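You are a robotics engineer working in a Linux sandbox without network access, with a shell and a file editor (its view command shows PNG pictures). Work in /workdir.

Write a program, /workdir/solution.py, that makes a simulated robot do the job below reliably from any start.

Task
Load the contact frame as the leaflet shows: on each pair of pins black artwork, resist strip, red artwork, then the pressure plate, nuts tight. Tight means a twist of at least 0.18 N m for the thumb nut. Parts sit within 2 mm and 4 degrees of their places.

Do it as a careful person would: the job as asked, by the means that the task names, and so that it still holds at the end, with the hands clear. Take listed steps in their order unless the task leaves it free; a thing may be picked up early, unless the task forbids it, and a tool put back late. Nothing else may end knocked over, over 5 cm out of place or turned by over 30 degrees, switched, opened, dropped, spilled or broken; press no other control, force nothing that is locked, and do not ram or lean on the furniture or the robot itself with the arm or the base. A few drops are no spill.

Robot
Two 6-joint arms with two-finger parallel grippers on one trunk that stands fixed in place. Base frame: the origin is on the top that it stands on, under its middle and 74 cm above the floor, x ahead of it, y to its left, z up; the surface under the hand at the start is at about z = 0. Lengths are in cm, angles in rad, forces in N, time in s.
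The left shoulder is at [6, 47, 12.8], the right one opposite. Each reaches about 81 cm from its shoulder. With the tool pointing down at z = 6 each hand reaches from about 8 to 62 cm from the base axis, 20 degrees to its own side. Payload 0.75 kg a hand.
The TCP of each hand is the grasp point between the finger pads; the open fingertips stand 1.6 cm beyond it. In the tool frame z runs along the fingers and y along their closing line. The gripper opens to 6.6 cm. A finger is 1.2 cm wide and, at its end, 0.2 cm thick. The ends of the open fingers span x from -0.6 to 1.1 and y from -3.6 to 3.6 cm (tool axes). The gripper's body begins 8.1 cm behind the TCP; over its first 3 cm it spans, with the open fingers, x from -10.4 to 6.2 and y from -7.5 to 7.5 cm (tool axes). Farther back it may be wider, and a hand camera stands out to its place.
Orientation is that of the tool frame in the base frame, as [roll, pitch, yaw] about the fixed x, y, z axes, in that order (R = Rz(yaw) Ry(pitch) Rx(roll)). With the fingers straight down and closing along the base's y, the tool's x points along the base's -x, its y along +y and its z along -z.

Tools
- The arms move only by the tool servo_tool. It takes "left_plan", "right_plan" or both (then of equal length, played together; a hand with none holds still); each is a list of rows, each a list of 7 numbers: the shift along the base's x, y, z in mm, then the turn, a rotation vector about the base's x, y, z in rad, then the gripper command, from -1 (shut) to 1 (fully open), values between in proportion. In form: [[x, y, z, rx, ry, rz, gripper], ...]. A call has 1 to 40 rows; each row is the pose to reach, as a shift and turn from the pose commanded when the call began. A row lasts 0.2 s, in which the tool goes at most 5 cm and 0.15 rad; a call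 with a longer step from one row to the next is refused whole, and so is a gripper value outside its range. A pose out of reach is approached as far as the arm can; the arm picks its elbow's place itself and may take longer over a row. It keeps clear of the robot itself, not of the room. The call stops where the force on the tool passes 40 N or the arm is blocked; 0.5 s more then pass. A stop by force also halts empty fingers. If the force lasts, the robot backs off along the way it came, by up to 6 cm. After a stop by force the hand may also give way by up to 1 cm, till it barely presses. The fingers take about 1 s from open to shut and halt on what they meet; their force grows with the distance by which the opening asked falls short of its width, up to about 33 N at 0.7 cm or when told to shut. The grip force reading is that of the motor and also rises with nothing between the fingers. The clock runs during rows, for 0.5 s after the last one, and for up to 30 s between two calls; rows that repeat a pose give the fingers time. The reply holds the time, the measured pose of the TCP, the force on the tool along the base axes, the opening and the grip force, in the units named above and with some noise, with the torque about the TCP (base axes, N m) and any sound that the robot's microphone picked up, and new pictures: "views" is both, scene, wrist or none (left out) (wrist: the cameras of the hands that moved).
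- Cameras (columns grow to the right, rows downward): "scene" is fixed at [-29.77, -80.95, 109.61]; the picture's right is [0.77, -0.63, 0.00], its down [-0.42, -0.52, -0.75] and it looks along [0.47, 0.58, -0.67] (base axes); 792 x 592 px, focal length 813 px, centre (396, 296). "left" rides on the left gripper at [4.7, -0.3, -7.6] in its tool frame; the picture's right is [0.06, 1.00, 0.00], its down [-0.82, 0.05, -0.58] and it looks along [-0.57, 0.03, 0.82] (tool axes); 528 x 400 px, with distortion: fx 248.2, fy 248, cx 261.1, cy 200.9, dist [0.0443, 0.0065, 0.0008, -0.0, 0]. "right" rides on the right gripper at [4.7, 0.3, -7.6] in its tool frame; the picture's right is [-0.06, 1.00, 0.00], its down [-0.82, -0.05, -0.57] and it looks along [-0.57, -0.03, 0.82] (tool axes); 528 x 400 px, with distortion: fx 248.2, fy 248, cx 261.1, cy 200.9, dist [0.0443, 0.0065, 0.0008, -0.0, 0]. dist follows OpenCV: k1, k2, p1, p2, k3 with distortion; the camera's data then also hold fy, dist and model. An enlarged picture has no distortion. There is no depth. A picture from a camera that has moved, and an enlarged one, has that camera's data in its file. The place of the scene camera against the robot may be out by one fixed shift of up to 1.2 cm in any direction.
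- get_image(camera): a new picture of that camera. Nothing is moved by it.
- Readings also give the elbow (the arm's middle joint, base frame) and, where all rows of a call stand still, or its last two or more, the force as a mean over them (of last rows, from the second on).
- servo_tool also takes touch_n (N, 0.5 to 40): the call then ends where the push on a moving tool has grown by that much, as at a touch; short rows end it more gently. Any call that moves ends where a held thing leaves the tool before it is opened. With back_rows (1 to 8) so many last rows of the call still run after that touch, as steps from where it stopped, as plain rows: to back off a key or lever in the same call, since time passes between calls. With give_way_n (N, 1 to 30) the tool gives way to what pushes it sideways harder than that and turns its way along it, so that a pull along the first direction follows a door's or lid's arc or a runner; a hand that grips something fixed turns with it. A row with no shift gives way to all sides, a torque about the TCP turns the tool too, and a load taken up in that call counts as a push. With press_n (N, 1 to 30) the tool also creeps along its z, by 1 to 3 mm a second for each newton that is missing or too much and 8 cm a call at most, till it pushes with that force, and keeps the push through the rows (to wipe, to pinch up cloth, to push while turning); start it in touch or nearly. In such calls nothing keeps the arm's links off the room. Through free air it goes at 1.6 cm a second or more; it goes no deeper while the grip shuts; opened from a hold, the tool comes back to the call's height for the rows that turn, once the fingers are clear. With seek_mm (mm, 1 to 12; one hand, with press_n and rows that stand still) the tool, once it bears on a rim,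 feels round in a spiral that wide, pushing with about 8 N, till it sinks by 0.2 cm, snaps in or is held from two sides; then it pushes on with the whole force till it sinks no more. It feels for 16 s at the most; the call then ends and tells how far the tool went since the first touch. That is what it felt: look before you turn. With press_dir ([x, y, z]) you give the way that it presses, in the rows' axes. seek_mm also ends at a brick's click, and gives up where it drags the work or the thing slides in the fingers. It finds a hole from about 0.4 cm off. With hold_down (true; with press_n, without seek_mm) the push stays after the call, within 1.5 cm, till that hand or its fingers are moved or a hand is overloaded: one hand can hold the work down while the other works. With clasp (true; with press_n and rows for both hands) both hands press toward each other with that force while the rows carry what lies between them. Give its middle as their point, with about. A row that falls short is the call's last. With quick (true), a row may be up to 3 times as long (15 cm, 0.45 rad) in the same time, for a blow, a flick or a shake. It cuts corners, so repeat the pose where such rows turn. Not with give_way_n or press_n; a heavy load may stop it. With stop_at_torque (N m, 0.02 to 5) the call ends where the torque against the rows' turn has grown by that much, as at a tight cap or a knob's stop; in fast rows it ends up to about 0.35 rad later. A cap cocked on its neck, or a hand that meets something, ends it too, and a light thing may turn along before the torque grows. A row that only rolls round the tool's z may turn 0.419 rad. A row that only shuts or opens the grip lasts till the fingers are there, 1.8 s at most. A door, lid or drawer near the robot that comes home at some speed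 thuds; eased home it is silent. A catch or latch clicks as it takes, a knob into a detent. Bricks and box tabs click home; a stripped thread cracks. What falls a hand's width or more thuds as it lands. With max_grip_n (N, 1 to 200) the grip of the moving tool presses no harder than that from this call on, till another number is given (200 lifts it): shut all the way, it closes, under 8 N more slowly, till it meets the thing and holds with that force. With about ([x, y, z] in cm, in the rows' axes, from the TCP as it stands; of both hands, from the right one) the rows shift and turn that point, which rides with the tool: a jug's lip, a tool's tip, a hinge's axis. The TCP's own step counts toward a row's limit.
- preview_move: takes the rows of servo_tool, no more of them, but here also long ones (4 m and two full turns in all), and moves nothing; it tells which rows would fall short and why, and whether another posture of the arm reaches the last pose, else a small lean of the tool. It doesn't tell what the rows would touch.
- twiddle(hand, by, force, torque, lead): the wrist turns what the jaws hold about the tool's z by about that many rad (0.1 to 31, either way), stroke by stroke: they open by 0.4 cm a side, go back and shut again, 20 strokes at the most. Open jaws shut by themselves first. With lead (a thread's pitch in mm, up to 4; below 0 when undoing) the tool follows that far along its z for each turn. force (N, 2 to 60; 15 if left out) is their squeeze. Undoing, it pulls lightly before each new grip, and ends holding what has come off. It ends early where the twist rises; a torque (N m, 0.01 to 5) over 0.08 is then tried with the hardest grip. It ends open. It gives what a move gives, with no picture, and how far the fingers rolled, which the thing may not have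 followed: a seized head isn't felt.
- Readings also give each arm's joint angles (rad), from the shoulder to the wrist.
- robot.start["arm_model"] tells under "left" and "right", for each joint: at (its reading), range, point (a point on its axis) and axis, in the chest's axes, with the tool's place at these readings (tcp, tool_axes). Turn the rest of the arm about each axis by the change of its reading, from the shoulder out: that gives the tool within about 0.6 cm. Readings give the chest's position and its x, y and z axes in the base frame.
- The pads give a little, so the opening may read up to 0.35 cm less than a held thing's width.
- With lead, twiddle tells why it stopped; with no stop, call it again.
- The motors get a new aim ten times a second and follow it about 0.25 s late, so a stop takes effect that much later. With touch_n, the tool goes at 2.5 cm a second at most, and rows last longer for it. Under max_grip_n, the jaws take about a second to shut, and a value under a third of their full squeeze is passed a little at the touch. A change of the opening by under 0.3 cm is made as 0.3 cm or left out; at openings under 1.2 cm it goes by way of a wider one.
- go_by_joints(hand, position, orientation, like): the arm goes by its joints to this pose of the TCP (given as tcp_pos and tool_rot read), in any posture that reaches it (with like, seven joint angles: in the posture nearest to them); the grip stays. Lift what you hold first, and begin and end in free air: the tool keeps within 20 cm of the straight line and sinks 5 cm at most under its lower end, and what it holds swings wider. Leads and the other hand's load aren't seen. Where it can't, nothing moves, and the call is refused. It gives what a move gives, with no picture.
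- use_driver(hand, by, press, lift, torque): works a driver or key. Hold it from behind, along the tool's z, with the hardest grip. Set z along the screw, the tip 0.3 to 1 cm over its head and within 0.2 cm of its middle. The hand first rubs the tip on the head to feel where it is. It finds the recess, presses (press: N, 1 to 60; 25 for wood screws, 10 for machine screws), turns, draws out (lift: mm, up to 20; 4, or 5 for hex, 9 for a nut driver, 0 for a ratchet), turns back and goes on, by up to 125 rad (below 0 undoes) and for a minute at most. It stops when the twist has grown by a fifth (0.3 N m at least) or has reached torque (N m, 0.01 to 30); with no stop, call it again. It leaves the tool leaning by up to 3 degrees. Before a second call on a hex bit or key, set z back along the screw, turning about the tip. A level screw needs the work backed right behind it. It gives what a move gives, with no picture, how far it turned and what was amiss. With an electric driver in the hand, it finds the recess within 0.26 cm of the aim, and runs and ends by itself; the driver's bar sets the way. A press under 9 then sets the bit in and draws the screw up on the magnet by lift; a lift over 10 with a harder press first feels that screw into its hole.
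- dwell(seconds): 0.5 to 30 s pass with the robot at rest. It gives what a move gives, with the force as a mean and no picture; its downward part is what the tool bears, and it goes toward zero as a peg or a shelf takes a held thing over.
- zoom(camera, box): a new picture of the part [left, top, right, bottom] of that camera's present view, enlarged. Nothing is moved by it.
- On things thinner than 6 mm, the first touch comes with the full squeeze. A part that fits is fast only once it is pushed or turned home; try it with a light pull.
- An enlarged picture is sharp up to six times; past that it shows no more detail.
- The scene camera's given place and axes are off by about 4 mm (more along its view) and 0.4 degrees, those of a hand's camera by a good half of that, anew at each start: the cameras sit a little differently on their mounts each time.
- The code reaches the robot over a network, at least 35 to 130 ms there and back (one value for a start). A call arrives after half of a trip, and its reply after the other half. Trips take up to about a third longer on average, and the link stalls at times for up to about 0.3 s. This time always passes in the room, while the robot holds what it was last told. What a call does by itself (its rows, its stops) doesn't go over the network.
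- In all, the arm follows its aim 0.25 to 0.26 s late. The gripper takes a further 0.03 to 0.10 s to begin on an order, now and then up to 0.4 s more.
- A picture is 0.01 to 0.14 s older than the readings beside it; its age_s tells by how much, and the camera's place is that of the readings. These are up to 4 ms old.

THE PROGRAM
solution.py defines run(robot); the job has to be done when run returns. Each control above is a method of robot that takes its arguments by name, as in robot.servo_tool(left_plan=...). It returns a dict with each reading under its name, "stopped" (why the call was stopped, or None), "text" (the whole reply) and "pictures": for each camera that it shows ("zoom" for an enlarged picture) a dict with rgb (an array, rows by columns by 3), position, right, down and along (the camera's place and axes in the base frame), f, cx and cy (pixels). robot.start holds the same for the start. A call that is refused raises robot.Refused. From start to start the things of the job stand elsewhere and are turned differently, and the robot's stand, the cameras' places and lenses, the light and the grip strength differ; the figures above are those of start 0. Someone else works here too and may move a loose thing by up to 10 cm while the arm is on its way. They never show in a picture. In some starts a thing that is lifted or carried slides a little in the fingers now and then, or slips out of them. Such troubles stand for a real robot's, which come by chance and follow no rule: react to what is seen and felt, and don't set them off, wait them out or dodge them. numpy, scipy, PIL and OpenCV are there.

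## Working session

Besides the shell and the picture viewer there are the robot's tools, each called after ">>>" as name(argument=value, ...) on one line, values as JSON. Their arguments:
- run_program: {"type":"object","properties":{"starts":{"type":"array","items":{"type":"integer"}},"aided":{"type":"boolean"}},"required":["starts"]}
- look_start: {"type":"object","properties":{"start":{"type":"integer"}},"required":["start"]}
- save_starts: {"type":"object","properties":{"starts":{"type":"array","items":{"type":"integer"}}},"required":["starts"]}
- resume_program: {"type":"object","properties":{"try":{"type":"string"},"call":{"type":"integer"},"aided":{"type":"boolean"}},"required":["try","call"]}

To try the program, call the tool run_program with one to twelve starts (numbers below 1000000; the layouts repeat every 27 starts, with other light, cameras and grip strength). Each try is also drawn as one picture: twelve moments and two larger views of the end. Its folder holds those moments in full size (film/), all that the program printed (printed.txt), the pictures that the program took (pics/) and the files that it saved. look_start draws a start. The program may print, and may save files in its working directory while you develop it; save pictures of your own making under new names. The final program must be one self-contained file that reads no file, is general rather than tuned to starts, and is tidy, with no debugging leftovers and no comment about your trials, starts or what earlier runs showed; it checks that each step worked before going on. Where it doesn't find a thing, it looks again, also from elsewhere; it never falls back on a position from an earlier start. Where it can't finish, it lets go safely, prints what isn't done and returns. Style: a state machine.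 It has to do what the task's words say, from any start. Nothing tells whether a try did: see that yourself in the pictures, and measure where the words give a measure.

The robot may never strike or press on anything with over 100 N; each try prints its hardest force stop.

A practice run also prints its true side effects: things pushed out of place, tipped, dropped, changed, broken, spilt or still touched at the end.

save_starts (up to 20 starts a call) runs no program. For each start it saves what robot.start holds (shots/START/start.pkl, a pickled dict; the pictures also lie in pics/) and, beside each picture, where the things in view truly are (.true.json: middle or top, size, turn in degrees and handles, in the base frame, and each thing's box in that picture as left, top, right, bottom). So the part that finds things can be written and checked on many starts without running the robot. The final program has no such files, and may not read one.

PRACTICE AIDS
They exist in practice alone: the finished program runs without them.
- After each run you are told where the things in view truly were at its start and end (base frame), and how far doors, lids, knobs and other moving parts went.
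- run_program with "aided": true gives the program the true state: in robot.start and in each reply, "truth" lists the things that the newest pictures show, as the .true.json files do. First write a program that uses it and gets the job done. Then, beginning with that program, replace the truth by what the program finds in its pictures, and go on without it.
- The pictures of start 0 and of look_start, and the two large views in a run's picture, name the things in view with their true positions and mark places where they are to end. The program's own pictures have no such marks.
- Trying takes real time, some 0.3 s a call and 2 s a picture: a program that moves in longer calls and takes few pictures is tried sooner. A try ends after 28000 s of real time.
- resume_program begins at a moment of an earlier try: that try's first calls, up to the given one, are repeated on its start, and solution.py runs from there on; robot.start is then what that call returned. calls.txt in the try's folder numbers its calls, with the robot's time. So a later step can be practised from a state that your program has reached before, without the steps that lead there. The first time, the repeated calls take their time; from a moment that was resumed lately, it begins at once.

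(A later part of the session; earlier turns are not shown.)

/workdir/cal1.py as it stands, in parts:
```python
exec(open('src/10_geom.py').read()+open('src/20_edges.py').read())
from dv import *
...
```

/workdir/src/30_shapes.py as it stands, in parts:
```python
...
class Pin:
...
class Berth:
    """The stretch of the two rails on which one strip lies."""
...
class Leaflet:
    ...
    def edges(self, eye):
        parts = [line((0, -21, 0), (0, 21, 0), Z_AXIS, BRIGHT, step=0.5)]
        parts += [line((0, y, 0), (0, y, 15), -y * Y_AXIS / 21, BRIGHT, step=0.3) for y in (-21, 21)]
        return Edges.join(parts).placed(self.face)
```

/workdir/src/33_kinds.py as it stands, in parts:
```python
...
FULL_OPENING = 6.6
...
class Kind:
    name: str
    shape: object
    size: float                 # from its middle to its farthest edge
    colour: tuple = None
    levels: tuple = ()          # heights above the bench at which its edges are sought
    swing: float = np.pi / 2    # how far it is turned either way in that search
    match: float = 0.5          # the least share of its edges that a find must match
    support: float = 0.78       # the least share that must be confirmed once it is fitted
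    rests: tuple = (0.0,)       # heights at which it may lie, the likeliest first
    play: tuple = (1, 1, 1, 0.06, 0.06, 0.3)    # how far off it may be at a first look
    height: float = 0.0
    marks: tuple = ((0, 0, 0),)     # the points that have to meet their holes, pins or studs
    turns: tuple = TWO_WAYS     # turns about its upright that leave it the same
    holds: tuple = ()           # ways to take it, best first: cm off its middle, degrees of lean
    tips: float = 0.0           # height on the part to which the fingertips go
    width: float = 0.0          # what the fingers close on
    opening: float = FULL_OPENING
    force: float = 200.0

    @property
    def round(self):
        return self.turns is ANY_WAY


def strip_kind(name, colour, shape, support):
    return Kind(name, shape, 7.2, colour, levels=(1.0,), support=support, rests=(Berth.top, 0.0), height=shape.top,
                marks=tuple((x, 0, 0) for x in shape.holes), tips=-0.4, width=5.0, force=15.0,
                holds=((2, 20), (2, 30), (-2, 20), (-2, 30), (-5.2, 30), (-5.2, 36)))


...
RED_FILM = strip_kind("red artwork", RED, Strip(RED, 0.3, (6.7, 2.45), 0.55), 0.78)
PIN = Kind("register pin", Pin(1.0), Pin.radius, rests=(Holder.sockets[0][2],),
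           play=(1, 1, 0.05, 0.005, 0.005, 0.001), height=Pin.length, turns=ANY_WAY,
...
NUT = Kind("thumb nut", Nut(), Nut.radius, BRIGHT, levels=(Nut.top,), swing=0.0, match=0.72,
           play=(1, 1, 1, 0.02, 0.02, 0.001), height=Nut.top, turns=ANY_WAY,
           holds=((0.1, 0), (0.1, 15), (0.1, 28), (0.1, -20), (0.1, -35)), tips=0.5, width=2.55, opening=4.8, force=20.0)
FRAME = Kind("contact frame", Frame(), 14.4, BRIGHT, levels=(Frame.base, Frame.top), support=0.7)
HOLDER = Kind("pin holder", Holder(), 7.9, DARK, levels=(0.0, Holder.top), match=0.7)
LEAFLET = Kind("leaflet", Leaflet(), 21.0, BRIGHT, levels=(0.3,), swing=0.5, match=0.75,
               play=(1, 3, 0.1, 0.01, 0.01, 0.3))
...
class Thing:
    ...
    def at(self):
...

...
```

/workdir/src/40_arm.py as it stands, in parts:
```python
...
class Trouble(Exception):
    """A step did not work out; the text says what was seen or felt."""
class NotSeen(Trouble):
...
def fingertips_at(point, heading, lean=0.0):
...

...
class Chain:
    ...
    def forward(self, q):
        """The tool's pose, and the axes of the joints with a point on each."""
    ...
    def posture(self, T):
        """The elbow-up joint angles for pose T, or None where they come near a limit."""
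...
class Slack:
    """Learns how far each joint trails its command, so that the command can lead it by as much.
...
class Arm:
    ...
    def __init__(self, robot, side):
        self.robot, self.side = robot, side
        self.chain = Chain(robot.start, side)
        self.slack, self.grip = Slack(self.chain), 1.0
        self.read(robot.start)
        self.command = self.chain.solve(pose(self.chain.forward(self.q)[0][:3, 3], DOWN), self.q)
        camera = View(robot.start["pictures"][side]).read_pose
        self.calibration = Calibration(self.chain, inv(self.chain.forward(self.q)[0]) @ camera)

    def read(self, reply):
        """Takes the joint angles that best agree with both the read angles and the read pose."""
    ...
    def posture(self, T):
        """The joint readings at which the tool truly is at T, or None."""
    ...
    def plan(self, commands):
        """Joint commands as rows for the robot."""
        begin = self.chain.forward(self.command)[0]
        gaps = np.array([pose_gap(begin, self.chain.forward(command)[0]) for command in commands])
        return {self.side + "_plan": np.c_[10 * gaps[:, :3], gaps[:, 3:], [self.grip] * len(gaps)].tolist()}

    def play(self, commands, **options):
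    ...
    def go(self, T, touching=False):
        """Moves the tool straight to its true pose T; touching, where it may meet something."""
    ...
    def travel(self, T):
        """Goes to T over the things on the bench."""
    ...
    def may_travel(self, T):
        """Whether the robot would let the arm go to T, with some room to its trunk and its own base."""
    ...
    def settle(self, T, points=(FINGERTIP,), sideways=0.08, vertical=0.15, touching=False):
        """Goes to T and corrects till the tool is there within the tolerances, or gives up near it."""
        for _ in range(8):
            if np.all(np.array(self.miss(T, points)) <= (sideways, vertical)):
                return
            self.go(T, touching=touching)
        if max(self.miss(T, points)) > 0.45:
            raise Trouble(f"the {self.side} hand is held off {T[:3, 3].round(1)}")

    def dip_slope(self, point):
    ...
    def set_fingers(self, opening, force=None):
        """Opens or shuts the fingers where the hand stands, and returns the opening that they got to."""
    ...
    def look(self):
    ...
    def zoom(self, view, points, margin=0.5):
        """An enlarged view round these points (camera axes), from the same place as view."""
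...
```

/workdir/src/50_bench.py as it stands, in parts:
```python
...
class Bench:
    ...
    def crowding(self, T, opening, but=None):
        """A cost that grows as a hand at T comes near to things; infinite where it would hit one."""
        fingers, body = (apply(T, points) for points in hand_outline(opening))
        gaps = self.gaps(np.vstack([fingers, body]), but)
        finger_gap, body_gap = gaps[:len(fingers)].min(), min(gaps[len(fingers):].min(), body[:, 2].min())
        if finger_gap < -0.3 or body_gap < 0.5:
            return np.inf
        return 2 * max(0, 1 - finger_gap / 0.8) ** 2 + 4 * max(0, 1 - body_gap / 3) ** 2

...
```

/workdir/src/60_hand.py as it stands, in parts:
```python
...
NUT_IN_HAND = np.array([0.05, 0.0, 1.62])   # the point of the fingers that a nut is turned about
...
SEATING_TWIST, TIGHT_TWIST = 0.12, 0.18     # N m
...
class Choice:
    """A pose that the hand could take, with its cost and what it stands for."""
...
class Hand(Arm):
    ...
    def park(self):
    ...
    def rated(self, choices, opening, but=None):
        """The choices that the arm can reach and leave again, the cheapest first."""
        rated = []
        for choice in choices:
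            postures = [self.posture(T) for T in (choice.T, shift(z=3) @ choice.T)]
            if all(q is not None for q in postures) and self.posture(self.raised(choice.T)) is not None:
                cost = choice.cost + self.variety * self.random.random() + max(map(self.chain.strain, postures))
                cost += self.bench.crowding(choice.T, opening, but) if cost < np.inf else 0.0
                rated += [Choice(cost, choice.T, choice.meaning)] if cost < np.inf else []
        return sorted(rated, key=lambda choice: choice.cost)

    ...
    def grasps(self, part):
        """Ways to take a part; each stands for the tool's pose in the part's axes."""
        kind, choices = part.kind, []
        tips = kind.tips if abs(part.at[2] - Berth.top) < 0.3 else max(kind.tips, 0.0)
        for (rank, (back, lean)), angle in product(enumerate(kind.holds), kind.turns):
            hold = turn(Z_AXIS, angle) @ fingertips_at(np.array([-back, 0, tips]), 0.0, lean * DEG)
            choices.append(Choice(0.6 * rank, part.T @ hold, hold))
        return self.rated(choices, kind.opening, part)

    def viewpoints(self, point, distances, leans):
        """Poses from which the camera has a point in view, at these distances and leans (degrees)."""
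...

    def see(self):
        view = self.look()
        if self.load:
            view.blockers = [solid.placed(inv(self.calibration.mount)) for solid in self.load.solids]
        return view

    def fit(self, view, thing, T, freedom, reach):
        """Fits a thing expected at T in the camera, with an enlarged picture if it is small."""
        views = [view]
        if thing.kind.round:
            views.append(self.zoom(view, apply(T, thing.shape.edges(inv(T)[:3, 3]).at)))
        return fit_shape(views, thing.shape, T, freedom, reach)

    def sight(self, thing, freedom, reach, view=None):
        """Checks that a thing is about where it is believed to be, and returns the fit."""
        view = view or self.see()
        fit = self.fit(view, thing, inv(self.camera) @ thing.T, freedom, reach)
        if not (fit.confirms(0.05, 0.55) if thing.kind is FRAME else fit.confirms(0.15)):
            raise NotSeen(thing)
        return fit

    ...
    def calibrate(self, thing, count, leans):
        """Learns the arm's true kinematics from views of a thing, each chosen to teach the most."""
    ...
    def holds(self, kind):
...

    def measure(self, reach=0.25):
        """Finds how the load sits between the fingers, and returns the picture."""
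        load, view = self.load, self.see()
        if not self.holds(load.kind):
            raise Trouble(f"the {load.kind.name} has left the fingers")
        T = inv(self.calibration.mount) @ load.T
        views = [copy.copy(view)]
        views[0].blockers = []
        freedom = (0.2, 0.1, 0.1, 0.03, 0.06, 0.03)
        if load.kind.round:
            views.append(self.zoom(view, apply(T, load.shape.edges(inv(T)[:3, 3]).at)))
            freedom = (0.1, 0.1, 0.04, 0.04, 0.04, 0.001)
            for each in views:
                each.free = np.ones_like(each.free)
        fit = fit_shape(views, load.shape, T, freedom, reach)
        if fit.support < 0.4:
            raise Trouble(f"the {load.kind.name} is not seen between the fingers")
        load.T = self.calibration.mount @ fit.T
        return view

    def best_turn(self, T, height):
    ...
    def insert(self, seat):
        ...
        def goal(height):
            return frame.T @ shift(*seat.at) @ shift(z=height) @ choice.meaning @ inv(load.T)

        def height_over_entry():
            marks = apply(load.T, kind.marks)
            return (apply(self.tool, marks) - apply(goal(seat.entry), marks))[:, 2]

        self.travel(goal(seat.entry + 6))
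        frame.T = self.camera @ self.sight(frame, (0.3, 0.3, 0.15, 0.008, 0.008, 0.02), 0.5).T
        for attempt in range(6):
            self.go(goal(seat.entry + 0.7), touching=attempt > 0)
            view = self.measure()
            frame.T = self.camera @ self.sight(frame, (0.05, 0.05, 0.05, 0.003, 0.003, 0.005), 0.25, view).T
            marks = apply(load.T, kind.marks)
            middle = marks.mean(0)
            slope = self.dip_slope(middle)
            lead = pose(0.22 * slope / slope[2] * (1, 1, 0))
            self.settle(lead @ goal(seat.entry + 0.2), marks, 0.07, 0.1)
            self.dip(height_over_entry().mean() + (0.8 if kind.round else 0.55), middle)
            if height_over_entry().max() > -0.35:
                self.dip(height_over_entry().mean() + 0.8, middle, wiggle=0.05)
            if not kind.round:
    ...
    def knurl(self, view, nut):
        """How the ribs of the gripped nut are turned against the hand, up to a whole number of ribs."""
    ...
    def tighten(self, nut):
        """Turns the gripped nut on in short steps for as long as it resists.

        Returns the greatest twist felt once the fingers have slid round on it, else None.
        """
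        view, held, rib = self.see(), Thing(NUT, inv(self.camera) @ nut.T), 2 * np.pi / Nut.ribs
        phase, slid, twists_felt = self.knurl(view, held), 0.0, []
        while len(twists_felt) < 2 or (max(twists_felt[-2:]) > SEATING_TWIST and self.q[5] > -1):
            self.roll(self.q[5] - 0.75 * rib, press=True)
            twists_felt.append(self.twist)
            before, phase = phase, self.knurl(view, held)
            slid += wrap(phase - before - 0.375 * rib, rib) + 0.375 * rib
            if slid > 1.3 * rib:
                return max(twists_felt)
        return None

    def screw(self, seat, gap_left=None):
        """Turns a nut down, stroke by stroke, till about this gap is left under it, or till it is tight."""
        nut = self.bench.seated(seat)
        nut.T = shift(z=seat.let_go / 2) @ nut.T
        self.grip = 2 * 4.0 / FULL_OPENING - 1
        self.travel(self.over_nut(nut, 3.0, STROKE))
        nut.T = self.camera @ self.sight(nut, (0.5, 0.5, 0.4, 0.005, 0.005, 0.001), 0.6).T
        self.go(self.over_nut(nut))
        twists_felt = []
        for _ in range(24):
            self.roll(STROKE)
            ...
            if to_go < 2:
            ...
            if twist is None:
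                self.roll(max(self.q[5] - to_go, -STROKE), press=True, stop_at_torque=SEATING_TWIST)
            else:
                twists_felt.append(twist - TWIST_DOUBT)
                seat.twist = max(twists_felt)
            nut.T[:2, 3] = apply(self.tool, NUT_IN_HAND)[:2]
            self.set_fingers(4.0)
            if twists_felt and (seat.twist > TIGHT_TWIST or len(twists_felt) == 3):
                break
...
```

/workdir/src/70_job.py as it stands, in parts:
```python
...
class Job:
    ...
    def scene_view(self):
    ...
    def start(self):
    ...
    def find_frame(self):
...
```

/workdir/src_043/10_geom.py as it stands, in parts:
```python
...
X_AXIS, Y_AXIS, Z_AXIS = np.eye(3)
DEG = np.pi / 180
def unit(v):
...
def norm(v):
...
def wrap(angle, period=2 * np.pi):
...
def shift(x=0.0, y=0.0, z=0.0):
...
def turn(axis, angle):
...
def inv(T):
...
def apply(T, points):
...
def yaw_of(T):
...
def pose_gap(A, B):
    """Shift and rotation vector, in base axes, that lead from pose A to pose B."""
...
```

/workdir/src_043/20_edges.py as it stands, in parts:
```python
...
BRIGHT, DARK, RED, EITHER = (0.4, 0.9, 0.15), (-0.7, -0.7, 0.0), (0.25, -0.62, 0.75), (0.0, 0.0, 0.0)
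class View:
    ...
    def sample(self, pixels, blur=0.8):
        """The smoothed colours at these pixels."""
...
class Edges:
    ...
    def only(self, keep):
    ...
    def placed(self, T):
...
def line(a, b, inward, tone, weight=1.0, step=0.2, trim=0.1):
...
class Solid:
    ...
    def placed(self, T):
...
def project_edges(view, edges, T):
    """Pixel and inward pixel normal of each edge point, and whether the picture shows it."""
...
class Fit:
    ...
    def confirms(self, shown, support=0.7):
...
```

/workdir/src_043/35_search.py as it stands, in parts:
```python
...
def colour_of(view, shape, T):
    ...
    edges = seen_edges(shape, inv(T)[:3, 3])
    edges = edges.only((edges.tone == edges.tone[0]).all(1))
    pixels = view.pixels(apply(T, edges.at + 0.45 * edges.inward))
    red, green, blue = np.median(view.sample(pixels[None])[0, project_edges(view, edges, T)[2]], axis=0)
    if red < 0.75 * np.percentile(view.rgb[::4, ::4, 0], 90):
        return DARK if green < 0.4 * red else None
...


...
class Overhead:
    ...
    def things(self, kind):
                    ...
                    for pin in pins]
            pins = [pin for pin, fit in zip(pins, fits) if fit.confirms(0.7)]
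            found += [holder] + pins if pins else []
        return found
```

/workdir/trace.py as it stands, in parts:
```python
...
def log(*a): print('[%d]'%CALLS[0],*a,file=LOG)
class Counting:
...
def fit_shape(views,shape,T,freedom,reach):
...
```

```bash
cd /workdir && rm -rf src_049 && cp -r src src_049 && python3 - <<'P'
import re
def sub(f,a,b,n=1):
    s=open('src/'+f).read(); assert s.count(a)>=1,(f,a); assert n!=1 or s.count(a)==1,(f,a,s.count(a)); open('src/'+f,'w').write(s.replace(a,b))
# --- best_fit
s=open('src/20_edges.py').read().rstrip('\n')
s+='''


def best_fit(views, shape, T, freedom, reach, starts):
    """The fit from pose T or, where that is doubtful, a clearly better one from other starts (own axes)."""
    fit = fit_shape(views, shape, T, freedom, reach)
    if fit.support > 0.8:
        return fit
    others = [fit_shape(views, shape, T @ start, freedom, reach) for start in starts]
    better = [other for other in others if other.support > fit.support + 0.05 and other.shown > 0.6 * fit.shown]
    return max(better, key=lambda other: other.support, default=fit)
'''
open('src/20_edges.py','w').write(s)
sub('30_shapes.py','''line((0, y, 0), (0, y, 15), -y * Y_AXIS / 21, BRIGHT, step=0.3)''','''line((0, y, 0), (0, y, 5), -y * Y_AXIS / 21, BRIGHT, step=0.25)''')
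sub('33_kinds.py','''swing=0.5, match=0.75,''','''swing=0.5, match=0.6, support=0.85,''')
sub('33_kinds.py','''Pin(1.0), Pin.radius, rests''','''Pin(1.0), Pin.radius, BRIGHT, rests''')
sub('33_kinds.py','''    tips: float = 0.0 ''','''    tilts: tuple = (0,)         # degrees by which the hand may also lean sideways on it
    tips: float = 0.0 ''')
sub('33_kinds.py','''(-5.2, 30), (-5.2, 36)))''','''(-5.2, 30), (-5.2, 36)), tilts=(0, -8, 8))''')
sub('35_search.py','''    edges = edges.only((edges.tone == edges.tone[0]).all(1))
    pixels = view.pixels(apply(T, edges.at + 0.45 * edges.inward))
    red, green, blue = np.median(view.sample(pixels[None])[0, project_edges(view, edges, T)[2]], axis=0)
''','''    edges = edges.only((edges.tone == edges.tone[0]).all(1) & (np.abs(edges.along[:, 2]) < 0.1))
    edges = edges.only(project_edges(view, edges, T)[2])
    if len(edges.at) == 0:
        return None
    pixels = view.pixels(apply(T, edges.at + 0.45 * edges.inward))
    red, green, blue = np.median(view.sample(pixels[None])[0], axis=0)
''')
sub('35_search.py','''            pins = [pin for pin, fit in zip(pins, fits) if fit.confirms(0.7)]''','''            pins = [pin for pin, fit in zip(pins, fits)
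                    if fit.confirms(0.7, 0.6) and colour_of(self.view, pin.shape, fit.T) is BRIGHT]''')
# --- arm
sub('40_arm.py','''        begin = self.chain.forward(self.command)[0]
        gaps = np.array([pose_gap(begin, self.chain.forward(command)[0]) for command in commands])
        return {self.side + "_plan": np.c_[10 * gaps[:, :3], gaps[:, 3:], [self.grip] * len(gaps)].tolist()}
''','''        begin, rows, turned = self.chain.forward(self.command)[0], [], np.zeros(3)
        for command in commands:
            way, short = np.split(pose_gap(begin, self.chain.forward(command)[0]), 2)
            turned = min(short, short - 2 * np.pi * unit(short), key=lambda each: norm(each - turned))
            rows.append(np.r_[10 * way, turned, self.grip].tolist())
        return {self.side + "_plan": rows}
''')
sub('40_arm.py','''        for _ in range(8):
            if np.all(np.array(self.miss(T, points)) <= (sideways, vertical)):
                return
            self.go(T, touching=touching)
        if max(self.miss(T, points)) > 0.45:
            raise Trouble(f"the {self.side} hand is held off {T[:3, 3].round(1)}")
''','''        slack = copy.deepcopy(self.slack)
        for tries in range(8):
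            miss = np.array(self.miss(T, points))
            if np.all(miss <= (sideways, vertical)):
                return
            if tries > 2 and miss.max() > 0.45:
                self.slack = slack
                self.shunned.append(T)
                raise Trouble(f"the {self.side} hand is held off {T[:3, 3].round(1)}")
            self.go(T, touching=touching)
''')
sub('40_arm.py','''        self.slack, self.grip = Slack(self.chain), 1.0
''','''        self.slack, self.grip = Slack(self.chain), 1.0
        self.shunned = []   # poses that something kept the hand from
''')
# --- hand
sub('60_hand.py','''                cost += self.bench.crowding(choice.T, opening, but) if cost < np.inf else 0.0
''','''                cost += self.bench.crowding(choice.T, opening, but) if cost < np.inf else 0.0
                cost += 3 * sum(norm(pose_gap(choice.T, T) / (3, 3, 3, 0.3, 0.3, 0.6)) < 1 for T in self.shunned)
''')
sub('60_hand.py','''        tips = kind.tips if abs(part.at[2] - Berth.top) < 0.3 else max(kind.tips, 0.0)
        for (rank, (back, lean)), angle in product(enumerate(kind.holds), kind.turns):
            hold = turn(Z_AXIS, angle) @ fingertips_at(np.array([-back, 0, tips]), 0.0, lean * DEG)
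            choices.append(Choice(0.6 * rank, part.T @ hold, hold))
''','''        for (rank, (back, lean)), tilt, angle in product(enumerate(kind.holds), kind.tilts, kind.turns):
            over = turn(Z_AXIS, angle) @ shift(-back)
            drop = kind.width / 2 * np.sin(abs(tilt) * DEG)
            room = (part.T @ over)[2, 3]
            if not tilt or room > 1:
                hold = (over @ shift(z=max(kind.tips - drop, -room)) @ turn(X_AXIS, tilt * DEG)
                        @ fingertips_at(np.zeros(3), 0.0, lean * DEG))
                choices.append(Choice(0.6 * rank + abs(tilt) / 8, part.T @ hold, hold))
''')
sub('60_hand.py','''    def fit(self, view, thing, T, freedom, reach):
        """Fits a thing expected at T in the camera, with an enlarged picture if it is small."""
        views = [view]
        if thing.kind.round:
            views.append(self.zoom(view, apply(T, thing.shape.edges(inv(T)[:3, 3]).at)))
        return fit_shape(views, thing.shape, T, freedom, reach)
''','''    def fit(self, view, thing, T, freedom, reach):
        """Fits a thing expected at T in the camera, with an enlarged picture if it is small."""
        views = [view]
        if thing.kind.round:
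            views.append(self.zoom(view, apply(T, thing.shape.edges(inv(T)[:3, 3]).at)))
        starts = [shift(1.5 * reach * x, 1.5 * reach * y) for x, y in product((-1, 0, 1), repeat=2) if x or y]
        return best_fit(views, thing.shape, T, freedom, reach, starts if freedom[0] >= reach else [])
''')
sub('60_hand.py','''        if not (fit.confirms(0.05, 0.55) if thing.kind is FRAME else fit.confirms(0.15)):
            raise NotSeen(thing)
''','''        if thing.kind is FRAME:
            seen = fit.confirms(0.02, 0.55)
        else:
            seen = fit.confirms(0.15, 0.55) and (fit.support > 0.8 or
                                                 colour_of(view, thing.shape, fit.T) is thing.kind.colour)
        if not seen:
            raise NotSeen(thing)
''')
sub('60_hand.py','''        fit = fit_shape(views, load.shape, T, freedom, reach)
        if fit.support < 0.4:''','''        pads = inv(load.T) @ shift(z=1.2)
        slips = [pads @ shift(x, 0, z) @ turn(Y_AXIS, angle * DEG) @ inv(pads)
                 for x, z, angle in product((-0.5, 0, 0.5), (0, 0.5), (-12, -5, 0, 5, 12))]
        fit = best_fit(views, load.shape, T, freedom, reach, slips)
        if fit.support < 0.45:''')
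sub('60_hand.py','''    def measure(self, reach=0.25):''','''    def measure(self, reach=0.3):''')
sub('60_hand.py','''        frame.T = self.camera @ self.sight(frame, (0.3, 0.3, 0.15, 0.008, 0.008, 0.02), 0.5).T
''','''        view = self.measure()
        frame.T = self.camera @ self.sight(frame, (0.3, 0.3, 0.15, 0.008, 0.008, 0.02), 0.5, view).T
''')
# blockers follow the new measure
sub('60_hand.py','''    def see(self):
        view = self.look()
        if self.load:
            view.blockers = [solid.placed(inv(self.calibration.mount)) for solid in self.load.solids]
        return view
''','''    def see(self):
        return self.mask_load(self.look())

    def mask_load(self, view):
        view.blockers = [solid.placed(inv(self.calibration.mount)) for solid in self.load.solids] if self.load else []
        return view
''')
sub('60_hand.py','''        load, view = self.load, self.see()
''','''        load, view = self.load, self.look()
''')
sub('60_hand.py','''        views = [copy.copy(view)]
        views[0].blockers = []
''','''        views = [copy.copy(view)]
''')
sub('60_hand.py','''        load.T = self.calibration.mount @ fit.T
        return view
''','''        load.T = self.calibration.mount @ fit.T
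        return self.mask_load(view)
''')
# nuts
sub('60_hand.py','''        phase, slid, twists_felt = self.knurl(view, held), 0.0, []
''','''        phase, slid, twists_felt, width = self.knurl(view, held), 0.0, [], self.opening
''')
sub('60_hand.py','''            if slid > 1.3 * rib:
''','''            nut.T = self.camera @ held.T
            if slid > 1.1 * rib or self.opening < width - 0.1:
''')
sub('60_hand.py','''        self.grip = 2 * 4.0 / FULL_OPENING - 1
''','''        self.grip = 2 * NUT.opening / FULL_OPENING - 1
''')
sub('60_hand.py','''stop_at_torque=SEATING_TWIST)
            else:''','''stop_at_torque=SEATING_TWIST)
                if not self.holds(NUT):
                    raise Trouble("the fingers slid off the nut")
                nut.T[:2, 3] = apply(self.tool, NUT_IN_HAND)[:2]
            else:''')
sub('60_hand.py','''            nut.T[:2, 3] = apply(self.tool, NUT_IN_HAND)[:2]
            self.set_fingers(4.0)
''','''            self.set_fingers(NUT.opening)
''')
sub('50_bench.py','body_gap < 0.5','body_gap < 1.0')
P
cat >> trace.py <<'P'
_col2=colour_of
def colour_of(view,shape,T):
    r=_col2(view,shape,T)
    if isinstance(shape,Pin):
        c=view.sample(view.pixels(apply(T,[(0,0,3.4)]))[None])[0,0]; log('   pin colour',r is BRIGHT,c.round(),np.percentile(view.rgb[::4,::4,0],90),'d%.0f'%norm(T[:3,3]))
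    return r
P
python3 t_reach.py | grep -v "\] $"
cat > x_leaf.py <<'P'
def run(robot):
    R=Counting(robot); job=Job(R); job.start(); job.find_frame(); job.calibrate(); h=job.main; f=job.bench.frame; out=[]
    for dx,dist in((21,34),):
      for c in sorted(h.viewpoints(f.at+(dx,0,0),(dist,),(15,)),key=lambda c:h.posture(c.T)[5]):
        if h.may_travel(c.T):
            h.travel(c.T); v=h.see(); v.smoothed={}; out.append((CALLS[0],wrap(yaw_of(c.T)+np.pi)/DEG,c.cost,v.__dict__.copy(),h.camera))
    v,cam=job.scene_view(); out.append((CALLS[0],999,0,v.__dict__.copy(),cam))
    pickle.dump((f.T,out),open('views.pkl','wb')); h.park()
P
./mk.sh devlib.py trace.py x_leaf.py
```

```text
Still running in the background as job /tmp/bash_jobs.1000/33dfc5fccdee (pid 7251).
```

>>> run_program(starts=[9,14,22,5], aided=true)

```text
start 9: the program ran to its end; ended at 1376 s after 1053 calls; force stops 1, the hardest at 40 N; side effects: none; picture: runs/050_start9/film.png
truly, at the start (base frame, cm): register pin middle [25.0, 50.9, 2.1], turned 77.0 degrees; register pin middle [24.1, 47.0, 2.1], turned 77.0 degrees; register pin middle [23.2, 43.1, 2.1], turned 77.0 degrees; register pin middle [22.3, 39.2, 2.1], turned 77.0 degrees; bottom artwork middle [34.3, 44.6, 1.6], turned 5.0 degrees; resist strip middle [50.3, 45.9, 1.5], turned 5.0 degrees; top artwork middle [42.3, 45.2, 1.6], turned 5.0 degrees; bottom artwork middle [45.5, -7.5, 1.6], turned -10.0 degrees; resist strip middle [37.7, -6.1, 1.5], turned -10.0 degrees; top artwork middle [53.4, -8.9, 1.6], turned -10.0 degrees; pressure plate middle [47.8, 19.6, 1.7], turned -90.0 degrees; thumb nut middle [13.8, 15.2, 0.8], turned 44.0 degrees; thumb nut middle [24.5, -0.1, 0.8], turned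 -151.0 degrees; leaflet middle [59.9, -51.0, 13.3], turned -90.0 degrees; spacer sleeve middle [42.5, -33.0, 1.6], turned 90.0 degrees; spacer sleeve middle [36.5, -33.0, 1.6], turned 90.0 degrees
truly, at the end (base frame, cm): register pin middle [36.6, 24.0, 2.9], turned 34.0 degrees; register pin middle [25.4, 24.0, 2.9], turned 34.0 degrees; resist strip middle [31.0, 24.1, 2.8], turned 90.0 degrees; top artwork middle [31.1, 24.0, 3.0], turned -90.0 degrees; pressure plate middle [31.1, 18.9, 4.9], turned -90.0 degrees; thumb nut middle [31.0, 29.0, 4.8], turned 171.0 degrees; register pin holder middle [23.5, 44.8, 0.7], turned -102.0 degrees; spacer sleeve middle [36.5, -33.0, 1.6], turned 90.0 degrees; artwork rest middle [42.3, 45.2, 0.7], turned -85.0 degrees; spacer sleeve middle [30.5, -33.0, 1.6], turned 90.0 degrees; spacer sleeve middle [42.5, -33.0, 1.6], turned 90.0 degrees; spacer sleeve middle [24.5, -33.0, 1.6], turned 90.0 degrees; bellows cup middle [36.5, -27.5, 2.0], turned -90.0 degrees; bellows cup middle [30.5, -27.5, 2.0], turned -90.0 degrees; leaflet middle [59.9, -51.0, 13.3], turned -90.0 degrees; bellows cup middle [42.5, -27.5, 2.0], turned -90.0 degrees
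PICK: the left hand stopped: stopped in row 1 (left hand): the force on the tool passed its limit at 40 N (the readings are from after the stop); the commanded pose is now the measured one
PICK: the left hand is held off [49.4 17.9  2.8]
PICK: the left hand is held off [49.5 17.9  2.8]
PICK: the left hand is held off [49.4 17.9  2.8]
PICK: the thumb nut is not seen at [13.2 15.2  0. ]
The contact frame is loaded and its nuts are tight.
cpu 69

start 14: the program ran to its end; ended at 1162 s after 872 calls; force stops 0; side effects: none; picture: runs/050_start14/film.png
truly, at the start (base frame, cm): register pin middle [19.3, 42.5, 2.1], turned 61.0 degrees; register pin middle [17.4, 39.0, 2.1], turned 61.0 degrees; register pin middle [15.4, 35.5, 2.1], turned 61.0 degrees; register pin middle [13.5, 32.0, 2.1], turned 61.0 degrees; bottom artwork middle [31.8, 40.9, 1.6], turned 3.0 degrees; resist strip middle [47.8, 41.9, 1.5], turned 3.0 degrees; top artwork middle [39.8, 41.4, 1.6], turned 3.0 degrees; bottom artwork middle [36.3, -3.6, 1.6], turned 3.0 degrees; resist strip middle [28.3, -4.1, 1.5], turned 3.0 degrees; top artwork middle [44.3, -3.2, 1.6], turned 3.0 degrees; pressure plate middle [46.2, 19.6, 1.7], turned -89.0 degrees; thumb nut middle [6.5, 10.9, 0.8], turned 31.0 degrees; thumb nut middle [25.4, -14.4, 0.8], turned 97.0 degrees; artwork rest middle [36.3, -3.6, 0.7], turned -87.0 degrees; contact frame base middle [31.0, 19.0, 2.7], turned -90.0 degrees; thick washer middle [30.5, -22.0, 1.8], turned 90.0 degrees
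truly, at the end (base frame, cm): register pin middle [36.6, 24.0, 2.9], turned 53.0 degrees; register pin middle [25.4, 24.0, 2.9], turned 56.0 degrees; register pin middle [36.6, 14.0, 2.9], turned 57.0 degrees; register pin middle [25.4, 14.0, 2.9], turned 43.0 degrees; resist strip middle [30.9, 24.0, 2.8], turned 90.0 degrees; top artwork middle [31.0, 14.0, 3.0], turned 90.0 degrees; resist strip middle [30.9, 14.0, 2.8], turned -90.0 degrees; top artwork middle [31.0, 24.0, 3.0], turned -90.0 degrees; pressure plate middle [31.0, 19.0, 4.9], turned -90.0 degrees; thumb nut middle [31.0, 9.0, 4.8], turned -69.0 degrees; thumb nut middle [30.9, 29.0, 4.8], turned -117.0 degrees; artwork rest middle [39.8, 41.4, 0.7], turned -87.0 degrees; spacer sleeve middle [30.5, -33.0, 1.6], turned 90.0 degrees; spacer sleeve middle [36.5, -33.0, 1.6], turned 90.0 degrees; register pin holder middle [16.3, 37.4, 0.7], turned -119.0 degrees; bellows cup middle [30.5, -27.5, 2.0], turned -90.0 degrees
The contact frame is loaded and its nuts are tight.
cpu 52

start 22: the program ran to its end; ended at 1300 s after 1060 calls; force stops 0; side effects: none; picture: runs/050_start22/film.png
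truly, at the start (base frame, cm): register pin middle [17.9, 41.0, 2.1], turned 70.0 degrees; register pin middle [16.6, 37.2, 2.1], turned 70.0 degrees; register pin middle [15.2, 33.5, 2.1], turned 70.0 degrees; register pin middle [13.8, 29.7, 2.1], turned 70.0 degrees; bottom artwork middle [32.8, 41.6, 1.6], turned 13.0 degrees; resist strip middle [48.4, 45.1, 1.5], turned 13.0 degrees; top artwork middle [40.6, 43.4, 1.6], turned 13.0 degrees; bottom artwork middle [47.9, -6.1, 1.6], turned 16.0 degrees; resist strip middle [40.3, -8.3, 1.5], turned 16.0 degrees; top artwork middle [55.6, -3.9, 1.6], turned 16.0 degrees; pressure plate middle [47.3, 22.0, 1.7], turned -85.0 degrees; thumb nut middle [21.7, -11.6, 0.8], turned 108.0 degrees; thumb nut middle [16.5, 23.8, 0.8], turned 128.0 degrees; leaflet middle [59.9, -51.0, 13.3], turned -90.0 degrees; spacer sleeve middle [42.5, -33.0, 1.6], turned 90.0 degrees; spacer sleeve middle [36.5, -33.0, 1.6], turned 90.0 degrees
truly, at the end (base frame, cm): register pin middle [36.6, 24.0, 2.9], turned 56.0 degrees; register pin middle [25.4, 24.0, 2.9], turned 56.0 degrees; register pin middle [36.6, 14.0, 2.9], turned 79.0 degrees; register pin middle [25.4, 14.0, 2.9], turned 79.0 degrees; resist strip middle [31.1, 23.9, 2.8], turned 90.0 degrees; top artwork middle [31.0, 14.1, 3.0], turned 90.0 degrees; resist strip middle [31.0, 14.1, 2.8], turned -90.0 degrees; top artwork middle [31.0, 24.0, 3.0], turned -90.0 degrees; pressure plate middle [31.0, 18.9, 4.9], turned 90.0 degrees; thumb nut middle [31.0, 29.0, 4.8], turned -101.0 degrees; thumb nut middle [31.0, 9.0, 4.8], turned 166.0 degrees; artwork rest middle [40.6, 43.4, 0.7], turned -77.0 degrees; spacer sleeve middle [30.5, -33.0, 1.6], turned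 90.0 degrees; spacer sleeve middle [36.5, -33.0, 1.6], turned 90.0 degrees; spacer sleeve middle [42.5, -33.0, 1.6], turned 90.0 degrees; bellows cup middle [30.5, -27.5, 2.0], turned -90.0 degrees
CHECK: the resist strip sits [-0.03 -0.04  0.01] cm off its place
PICK: the red artwork is not seen at [55.  -5.8  1.4]
PICK: the left hand is held off [53.3  0.2  2.3]
PICK: the left hand is held off [53.3  0.2  2.3]
PICK: the left hand is held off [53.2  0.2  2.3]
The contact frame is loaded and its nuts are tight.
cpu 68

start 5: the program ran to its end; ended at 1091 s after 885 calls; force stops 0; side effects: none; picture: runs/050_start5/film.png
truly, at the start (base frame, cm): bottom artwork middle [40.6, 40.2, 1.6], turned -3.0 degrees; resist strip middle [56.6, 39.4, 1.5], turned -3.0 degrees; top artwork middle [48.6, 39.8, 1.6], turned -3.0 degrees; bottom artwork middle [35.4, -4.0, 1.6], turned -13.0 degrees; resist strip middle [27.6, -2.3, 1.5], turned -13.0 degrees; top artwork middle [43.2, -5.8, 1.6], turned -13.0 degrees; pressure plate middle [46.1, 17.1, 1.7], turned -85.0 degrees; thumb nut middle [19.1, -8.7, 0.8], turned -65.0 degrees; thumb nut middle [18.5, 17.3, 0.8], turned -60.0 degrees; artwork rest middle [35.4, -4.0, 0.7], turned -103.0 degrees; contact frame base middle [31.0, 19.0, 2.7], turned -90.0 degrees; thick washer middle [30.5, -22.0, 1.8], turned 90.0 degrees; thick washer middle [24.5, -22.0, 1.8], turned 90.0 degrees; star nut middle [36.5, -22.0, 1.5], turned -90.0 degrees; star nut middle [42.5, -22.0, 1.5], turned -90.0 degrees; bellows cup middle [30.5, -27.5, 2.0], turned -90.0 degrees
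truly, at the end (base frame, cm): register pin middle [25.4, 23.9, 2.9], turned 57.0 degrees; resist strip middle [31.0, 23.9, 2.8], turned -90.0 degrees; top artwork middle [31.1, 14.1, 3.0], turned 90.0 degrees; resist strip middle [31.0, 14.1, 2.8], turned -90.0 degrees; top artwork middle [30.9, 24.0, 3.0], turned -90.0 degrees; pressure plate middle [30.9, 19.1, 4.9], turned 90.0 degrees; thumb nut middle [30.9, 29.0, 4.8], turned 140.0 degrees; thumb nut middle [31.0, 9.0, 4.8], turned -11.0 degrees; spacer sleeve middle [30.5, -33.0, 1.6], turned 90.0 degrees; spacer sleeve middle [36.5, -33.0, 1.6], turned 90.0 degrees; spacer sleeve middle [24.5, -33.0, 1.6], turned 90.0 degrees; artwork rest middle [48.6, 39.8, 0.7], turned -93.0 degrees; spacer sleeve middle [42.5, -33.0, 1.6], turned 90.0 degrees; bellows cup middle [30.5, -27.5, 2.0], turned -90.0 degrees; bellows cup middle [36.5, -27.5, 2.0], turned -90.0 degrees; bellows cup middle [24.5, -27.5, 2.0], turned -90.0 degrees
PICK: the resist strip has left the fingers
The contact frame is loaded and its nuts are tight.
cpu 47
```

```bash
cd /workdir; cat /tmp/bash_jobs.1000/33dfc5fccdee/stdout /tmp/bash_jobs.1000/33dfc5fccdee/stderr | tail -22; grep -B12 -A6 -m1 "TROUBLE" runs/050_start22/log.txt | cut -c1-150; grep -B8 -A8 -m1 "TROUBLE" runs/050_start5/log.txt | cut -c1-150;  grep -B6 -A8 -m1 "TROUBLE the thumb" runs/050_start9/log.txt | cut -c1-150
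```

```text
0 [ 6.   47.   12.78]  red(46,-9) 8.0/0.5
1 [ 5.99 46.99 12.79]  red(46,-6) 2.8/0.5 thu(34,-15) 2.9/0.0
2 [ 6.02 47.01 12.8 ]  red(47,-9) 8.1/0.5 thu(10,-4) 2.8/1.4
4 [ 6.   47.   12.82]  red(49,-4) 2.8/0.8
6 [ 5.99 46.99 12.81]  red(51,-6) 4.7/0.6 thu(36,-16) 2.9/0.0
8 [ 6.  47.  12.8]  red(48,-4) 2.7/0.6 thu(40,-15) 5.7/0.0
9 [ 6.01 47.01 12.8 ]  bla(46,-8) 3.2/0.5 red(53,-9) 99.0/0.7
10 [ 6.01 47.   12.79]  red(46,-6) 2.9/0.5
16 [ 6.01 47.01 12.81]  red(49,-7) 3.6/0.4
19 [ 6.   47.01 12.8 ]  thu(46,-14) 99.0/0.0
20 [ 5.99 46.99 12.78]  thu(50,-14) 99.0/0.0
21 [ 5.99 47.   12.8 ]  red(48,-6) 2.9/0.4
22 [ 5.99 47.   12.81]  red(56,-4) 3.3/5.0
23 [ 5.99 46.99 12.78]  thu(50,-5) 3.0/1.1
24 [ 6.   47.01 12.8 ]  red(48,-4) 2.7/0.6 thu(43,-16) 99.0/0.0
25 [ 6.   46.98 12.81]  red(47,-9) 3.3/0.4
1912 solution.py
[356] PLACE t=366 left ('resist strip', (0, -5.0, 2.6999999999999997)) 
[357]    first_allowed left n2 k0 cost1.2 tips[28.5 12.3  3. ] head-1 lean30
[361]    fit d058 Frame s0.87 v0.22 d21 [-0.06  0.05 -0.04] [-0.1   0.18 -0.07]
[364]    fit d059 Strip s0.91 v0.90 d10 [ 0.01  0.02 -0.01] [-0.06  0.29  0.01]
[364]    fit d060 Frame s0.89 v0.14 d16 [0.   0.05 0.05] [-0.   -0.04 -0.07]
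[367]    settle miss 0.06 0.03
[368]    dip 0.77 mark[[5.53, -4.89, 4.08], [-5.67, -4.89, 4.23]]
[370]    fit d061 Strip s0.85 v0.90 d10 [ 0.05 -0.01 -0.02] [-0.    0.52 -0.08]
[373]    set_fingers (6.2,) -> 6.23 tips[28.5  12.32  3.17]
[374] CHECK t=384 left ('resist strip', (0, -5.0, 2.6999999999999997)) 
[376]    fit d062 Strip s0.84 v1.00 d14 [-0.03 -0.04  0.01] [-2.78 -2.06 -0.2 ]
[376] RECOVER t=386 left ('resist strip', (0, -5.0, 2.6999999999999997)) 
[376] TROUBLE the resist strip sits [-0.03 -0.04  0.01] cm off its place
[377] FIND_PART t=387 left ('resist strip', (0, -5.0, 2.6999999999999997)) 
[378]    first_allowed left n20 k0 cost0.3 tips[30.3 12.5 24.8] head-150 lean15
[382]    things resist strip(30.4,12.3,2.55|-0)
[382] PICK t=395 left ('resist strip', (0, -5.0, 2.6999999999999997)) resist strip(30.4,12.3,2.55|-0)
[383]    first_allowed left n11 k0 cost1.4 tips[32.4 12.3  2.6] head1 lean19
[386]    fit d063 Strip s0.87 v0.81 d16 [ 0.48  0.05 -0.08] [-4.12 -0.61 -0.16]
[344] PICK t=339 left ('resist strip', (0, 5.0, 2.6999999999999997)) resist strip(55.6,38.8,1.40|87)
[345]    first_allowed left n6 k0 cost0.3 tips[55.5 36.8  1. ] head87 lean20
[349]    fit d065 Strip s1.00 v1.00 d18 [-0.01  0.01  0.06] [-0.07 -0.29 -0.04]
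[352]    fit d066 Strip s0.99 v1.00 d11 [-0.01  0.    0.04] [-0.21 -0.36 -0.  ]
[353]    settle miss 0.13 0.02
[354]    settle miss 0.08 0.06
[355]    set_fingers (0, 15.0) -> 4.92 tips[55.43 36.87  0.91]
[360] RECOVER t=354 left ('resist strip', (0, 5.0, 2.6999999999999997)) resist strip(55.6,38.8,1.40|87)
[360] TROUBLE the resist strip has left the fingers
[362]    set_fingers (1.5,) -> 1.49 tips[55.84 36.77  4.53]
[363] FIND_PART t=357 left ('resist strip', (0, 5.0, 2.6999999999999997)) 
[364]    first_allowed left n14 k0 cost0.9 tips[56.2 39.  23.6] head150 lean15
[367]    things resist strip(56.0,38.8,1.40|87)
[367] PICK t=362 left ('resist strip', (0, 5.0, 2.6999999999999997)) resist strip(56.0,38.8,1.40|87)
[368]    first_allowed left n6 k0 cost0.9 tips[55.9 36.8  1. ] head87 lean20
[371]    fit d067 Strip s1.00 v1.00 d17 [-0.    0.01  0.06] [-0.31 -0.31  0.06]
[374]    fit d068 Strip s0.99 v1.00 d11 [ 0.01 -0.    0.05] [-0.24 -0.44 -0.08]
[677] FIND_PART t=752 left ('thumb nut', (0, -10.0, 4.0)) 
[677] PICK t=752 left ('thumb nut', (0, -10.0, 4.0)) thumb nut(13.2,15.2,0.00|-0)
[678]    first_allowed left n30 k0 cost0.7 tips[13.1 15.2  0.5] head-30 lean15
[682]    fit d115 Nut s0.25 v1.00 d19 [-0.4  -0.07  0.97] [-0.02 -0.31 -0.  ]
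[682]    sight RAISED the thumb nut is not seen at [13.2 15.2  0. ]
[682] RECOVER t=759 left ('thumb nut', (0, -10.0, 4.0)) thumb nut(13.2,15.2,0.00|-0)
[682] TROUBLE the thumb nut is not seen at [13.2 15.2  0. ]
[683] FIND_PART t=761 left ('thumb nut', (0, -10.0, 4.0)) 
[684]    first_allowed left n13 k0 cost0.3 tips[13.1 14.7 22. ] head0 lean15
[687]    things thumb nut(14.5,15.1,0.00|0)
[687] PICK t=765 left ('thumb nut', (0, -10.0, 4.0)) thumb nut(14.5,15.1,0.00|0)
[688]    first_allowed left n31 k0 cost0.7 tips[14.4 15.1  0.5] head-30 lean15
[692]    fit d116 Nut s0.93 v1.00 d19 [-0.04 -0.01  0.01] [0.12 0.09 0.  ]
[692]    sight nut at [14.46 15.06  0.01]
[696]    fit d117 Nut s0.84 v1.00 d12 [ 0.04 -0.01 -0.01] [ 0.01 -0.01  0.  ]
```

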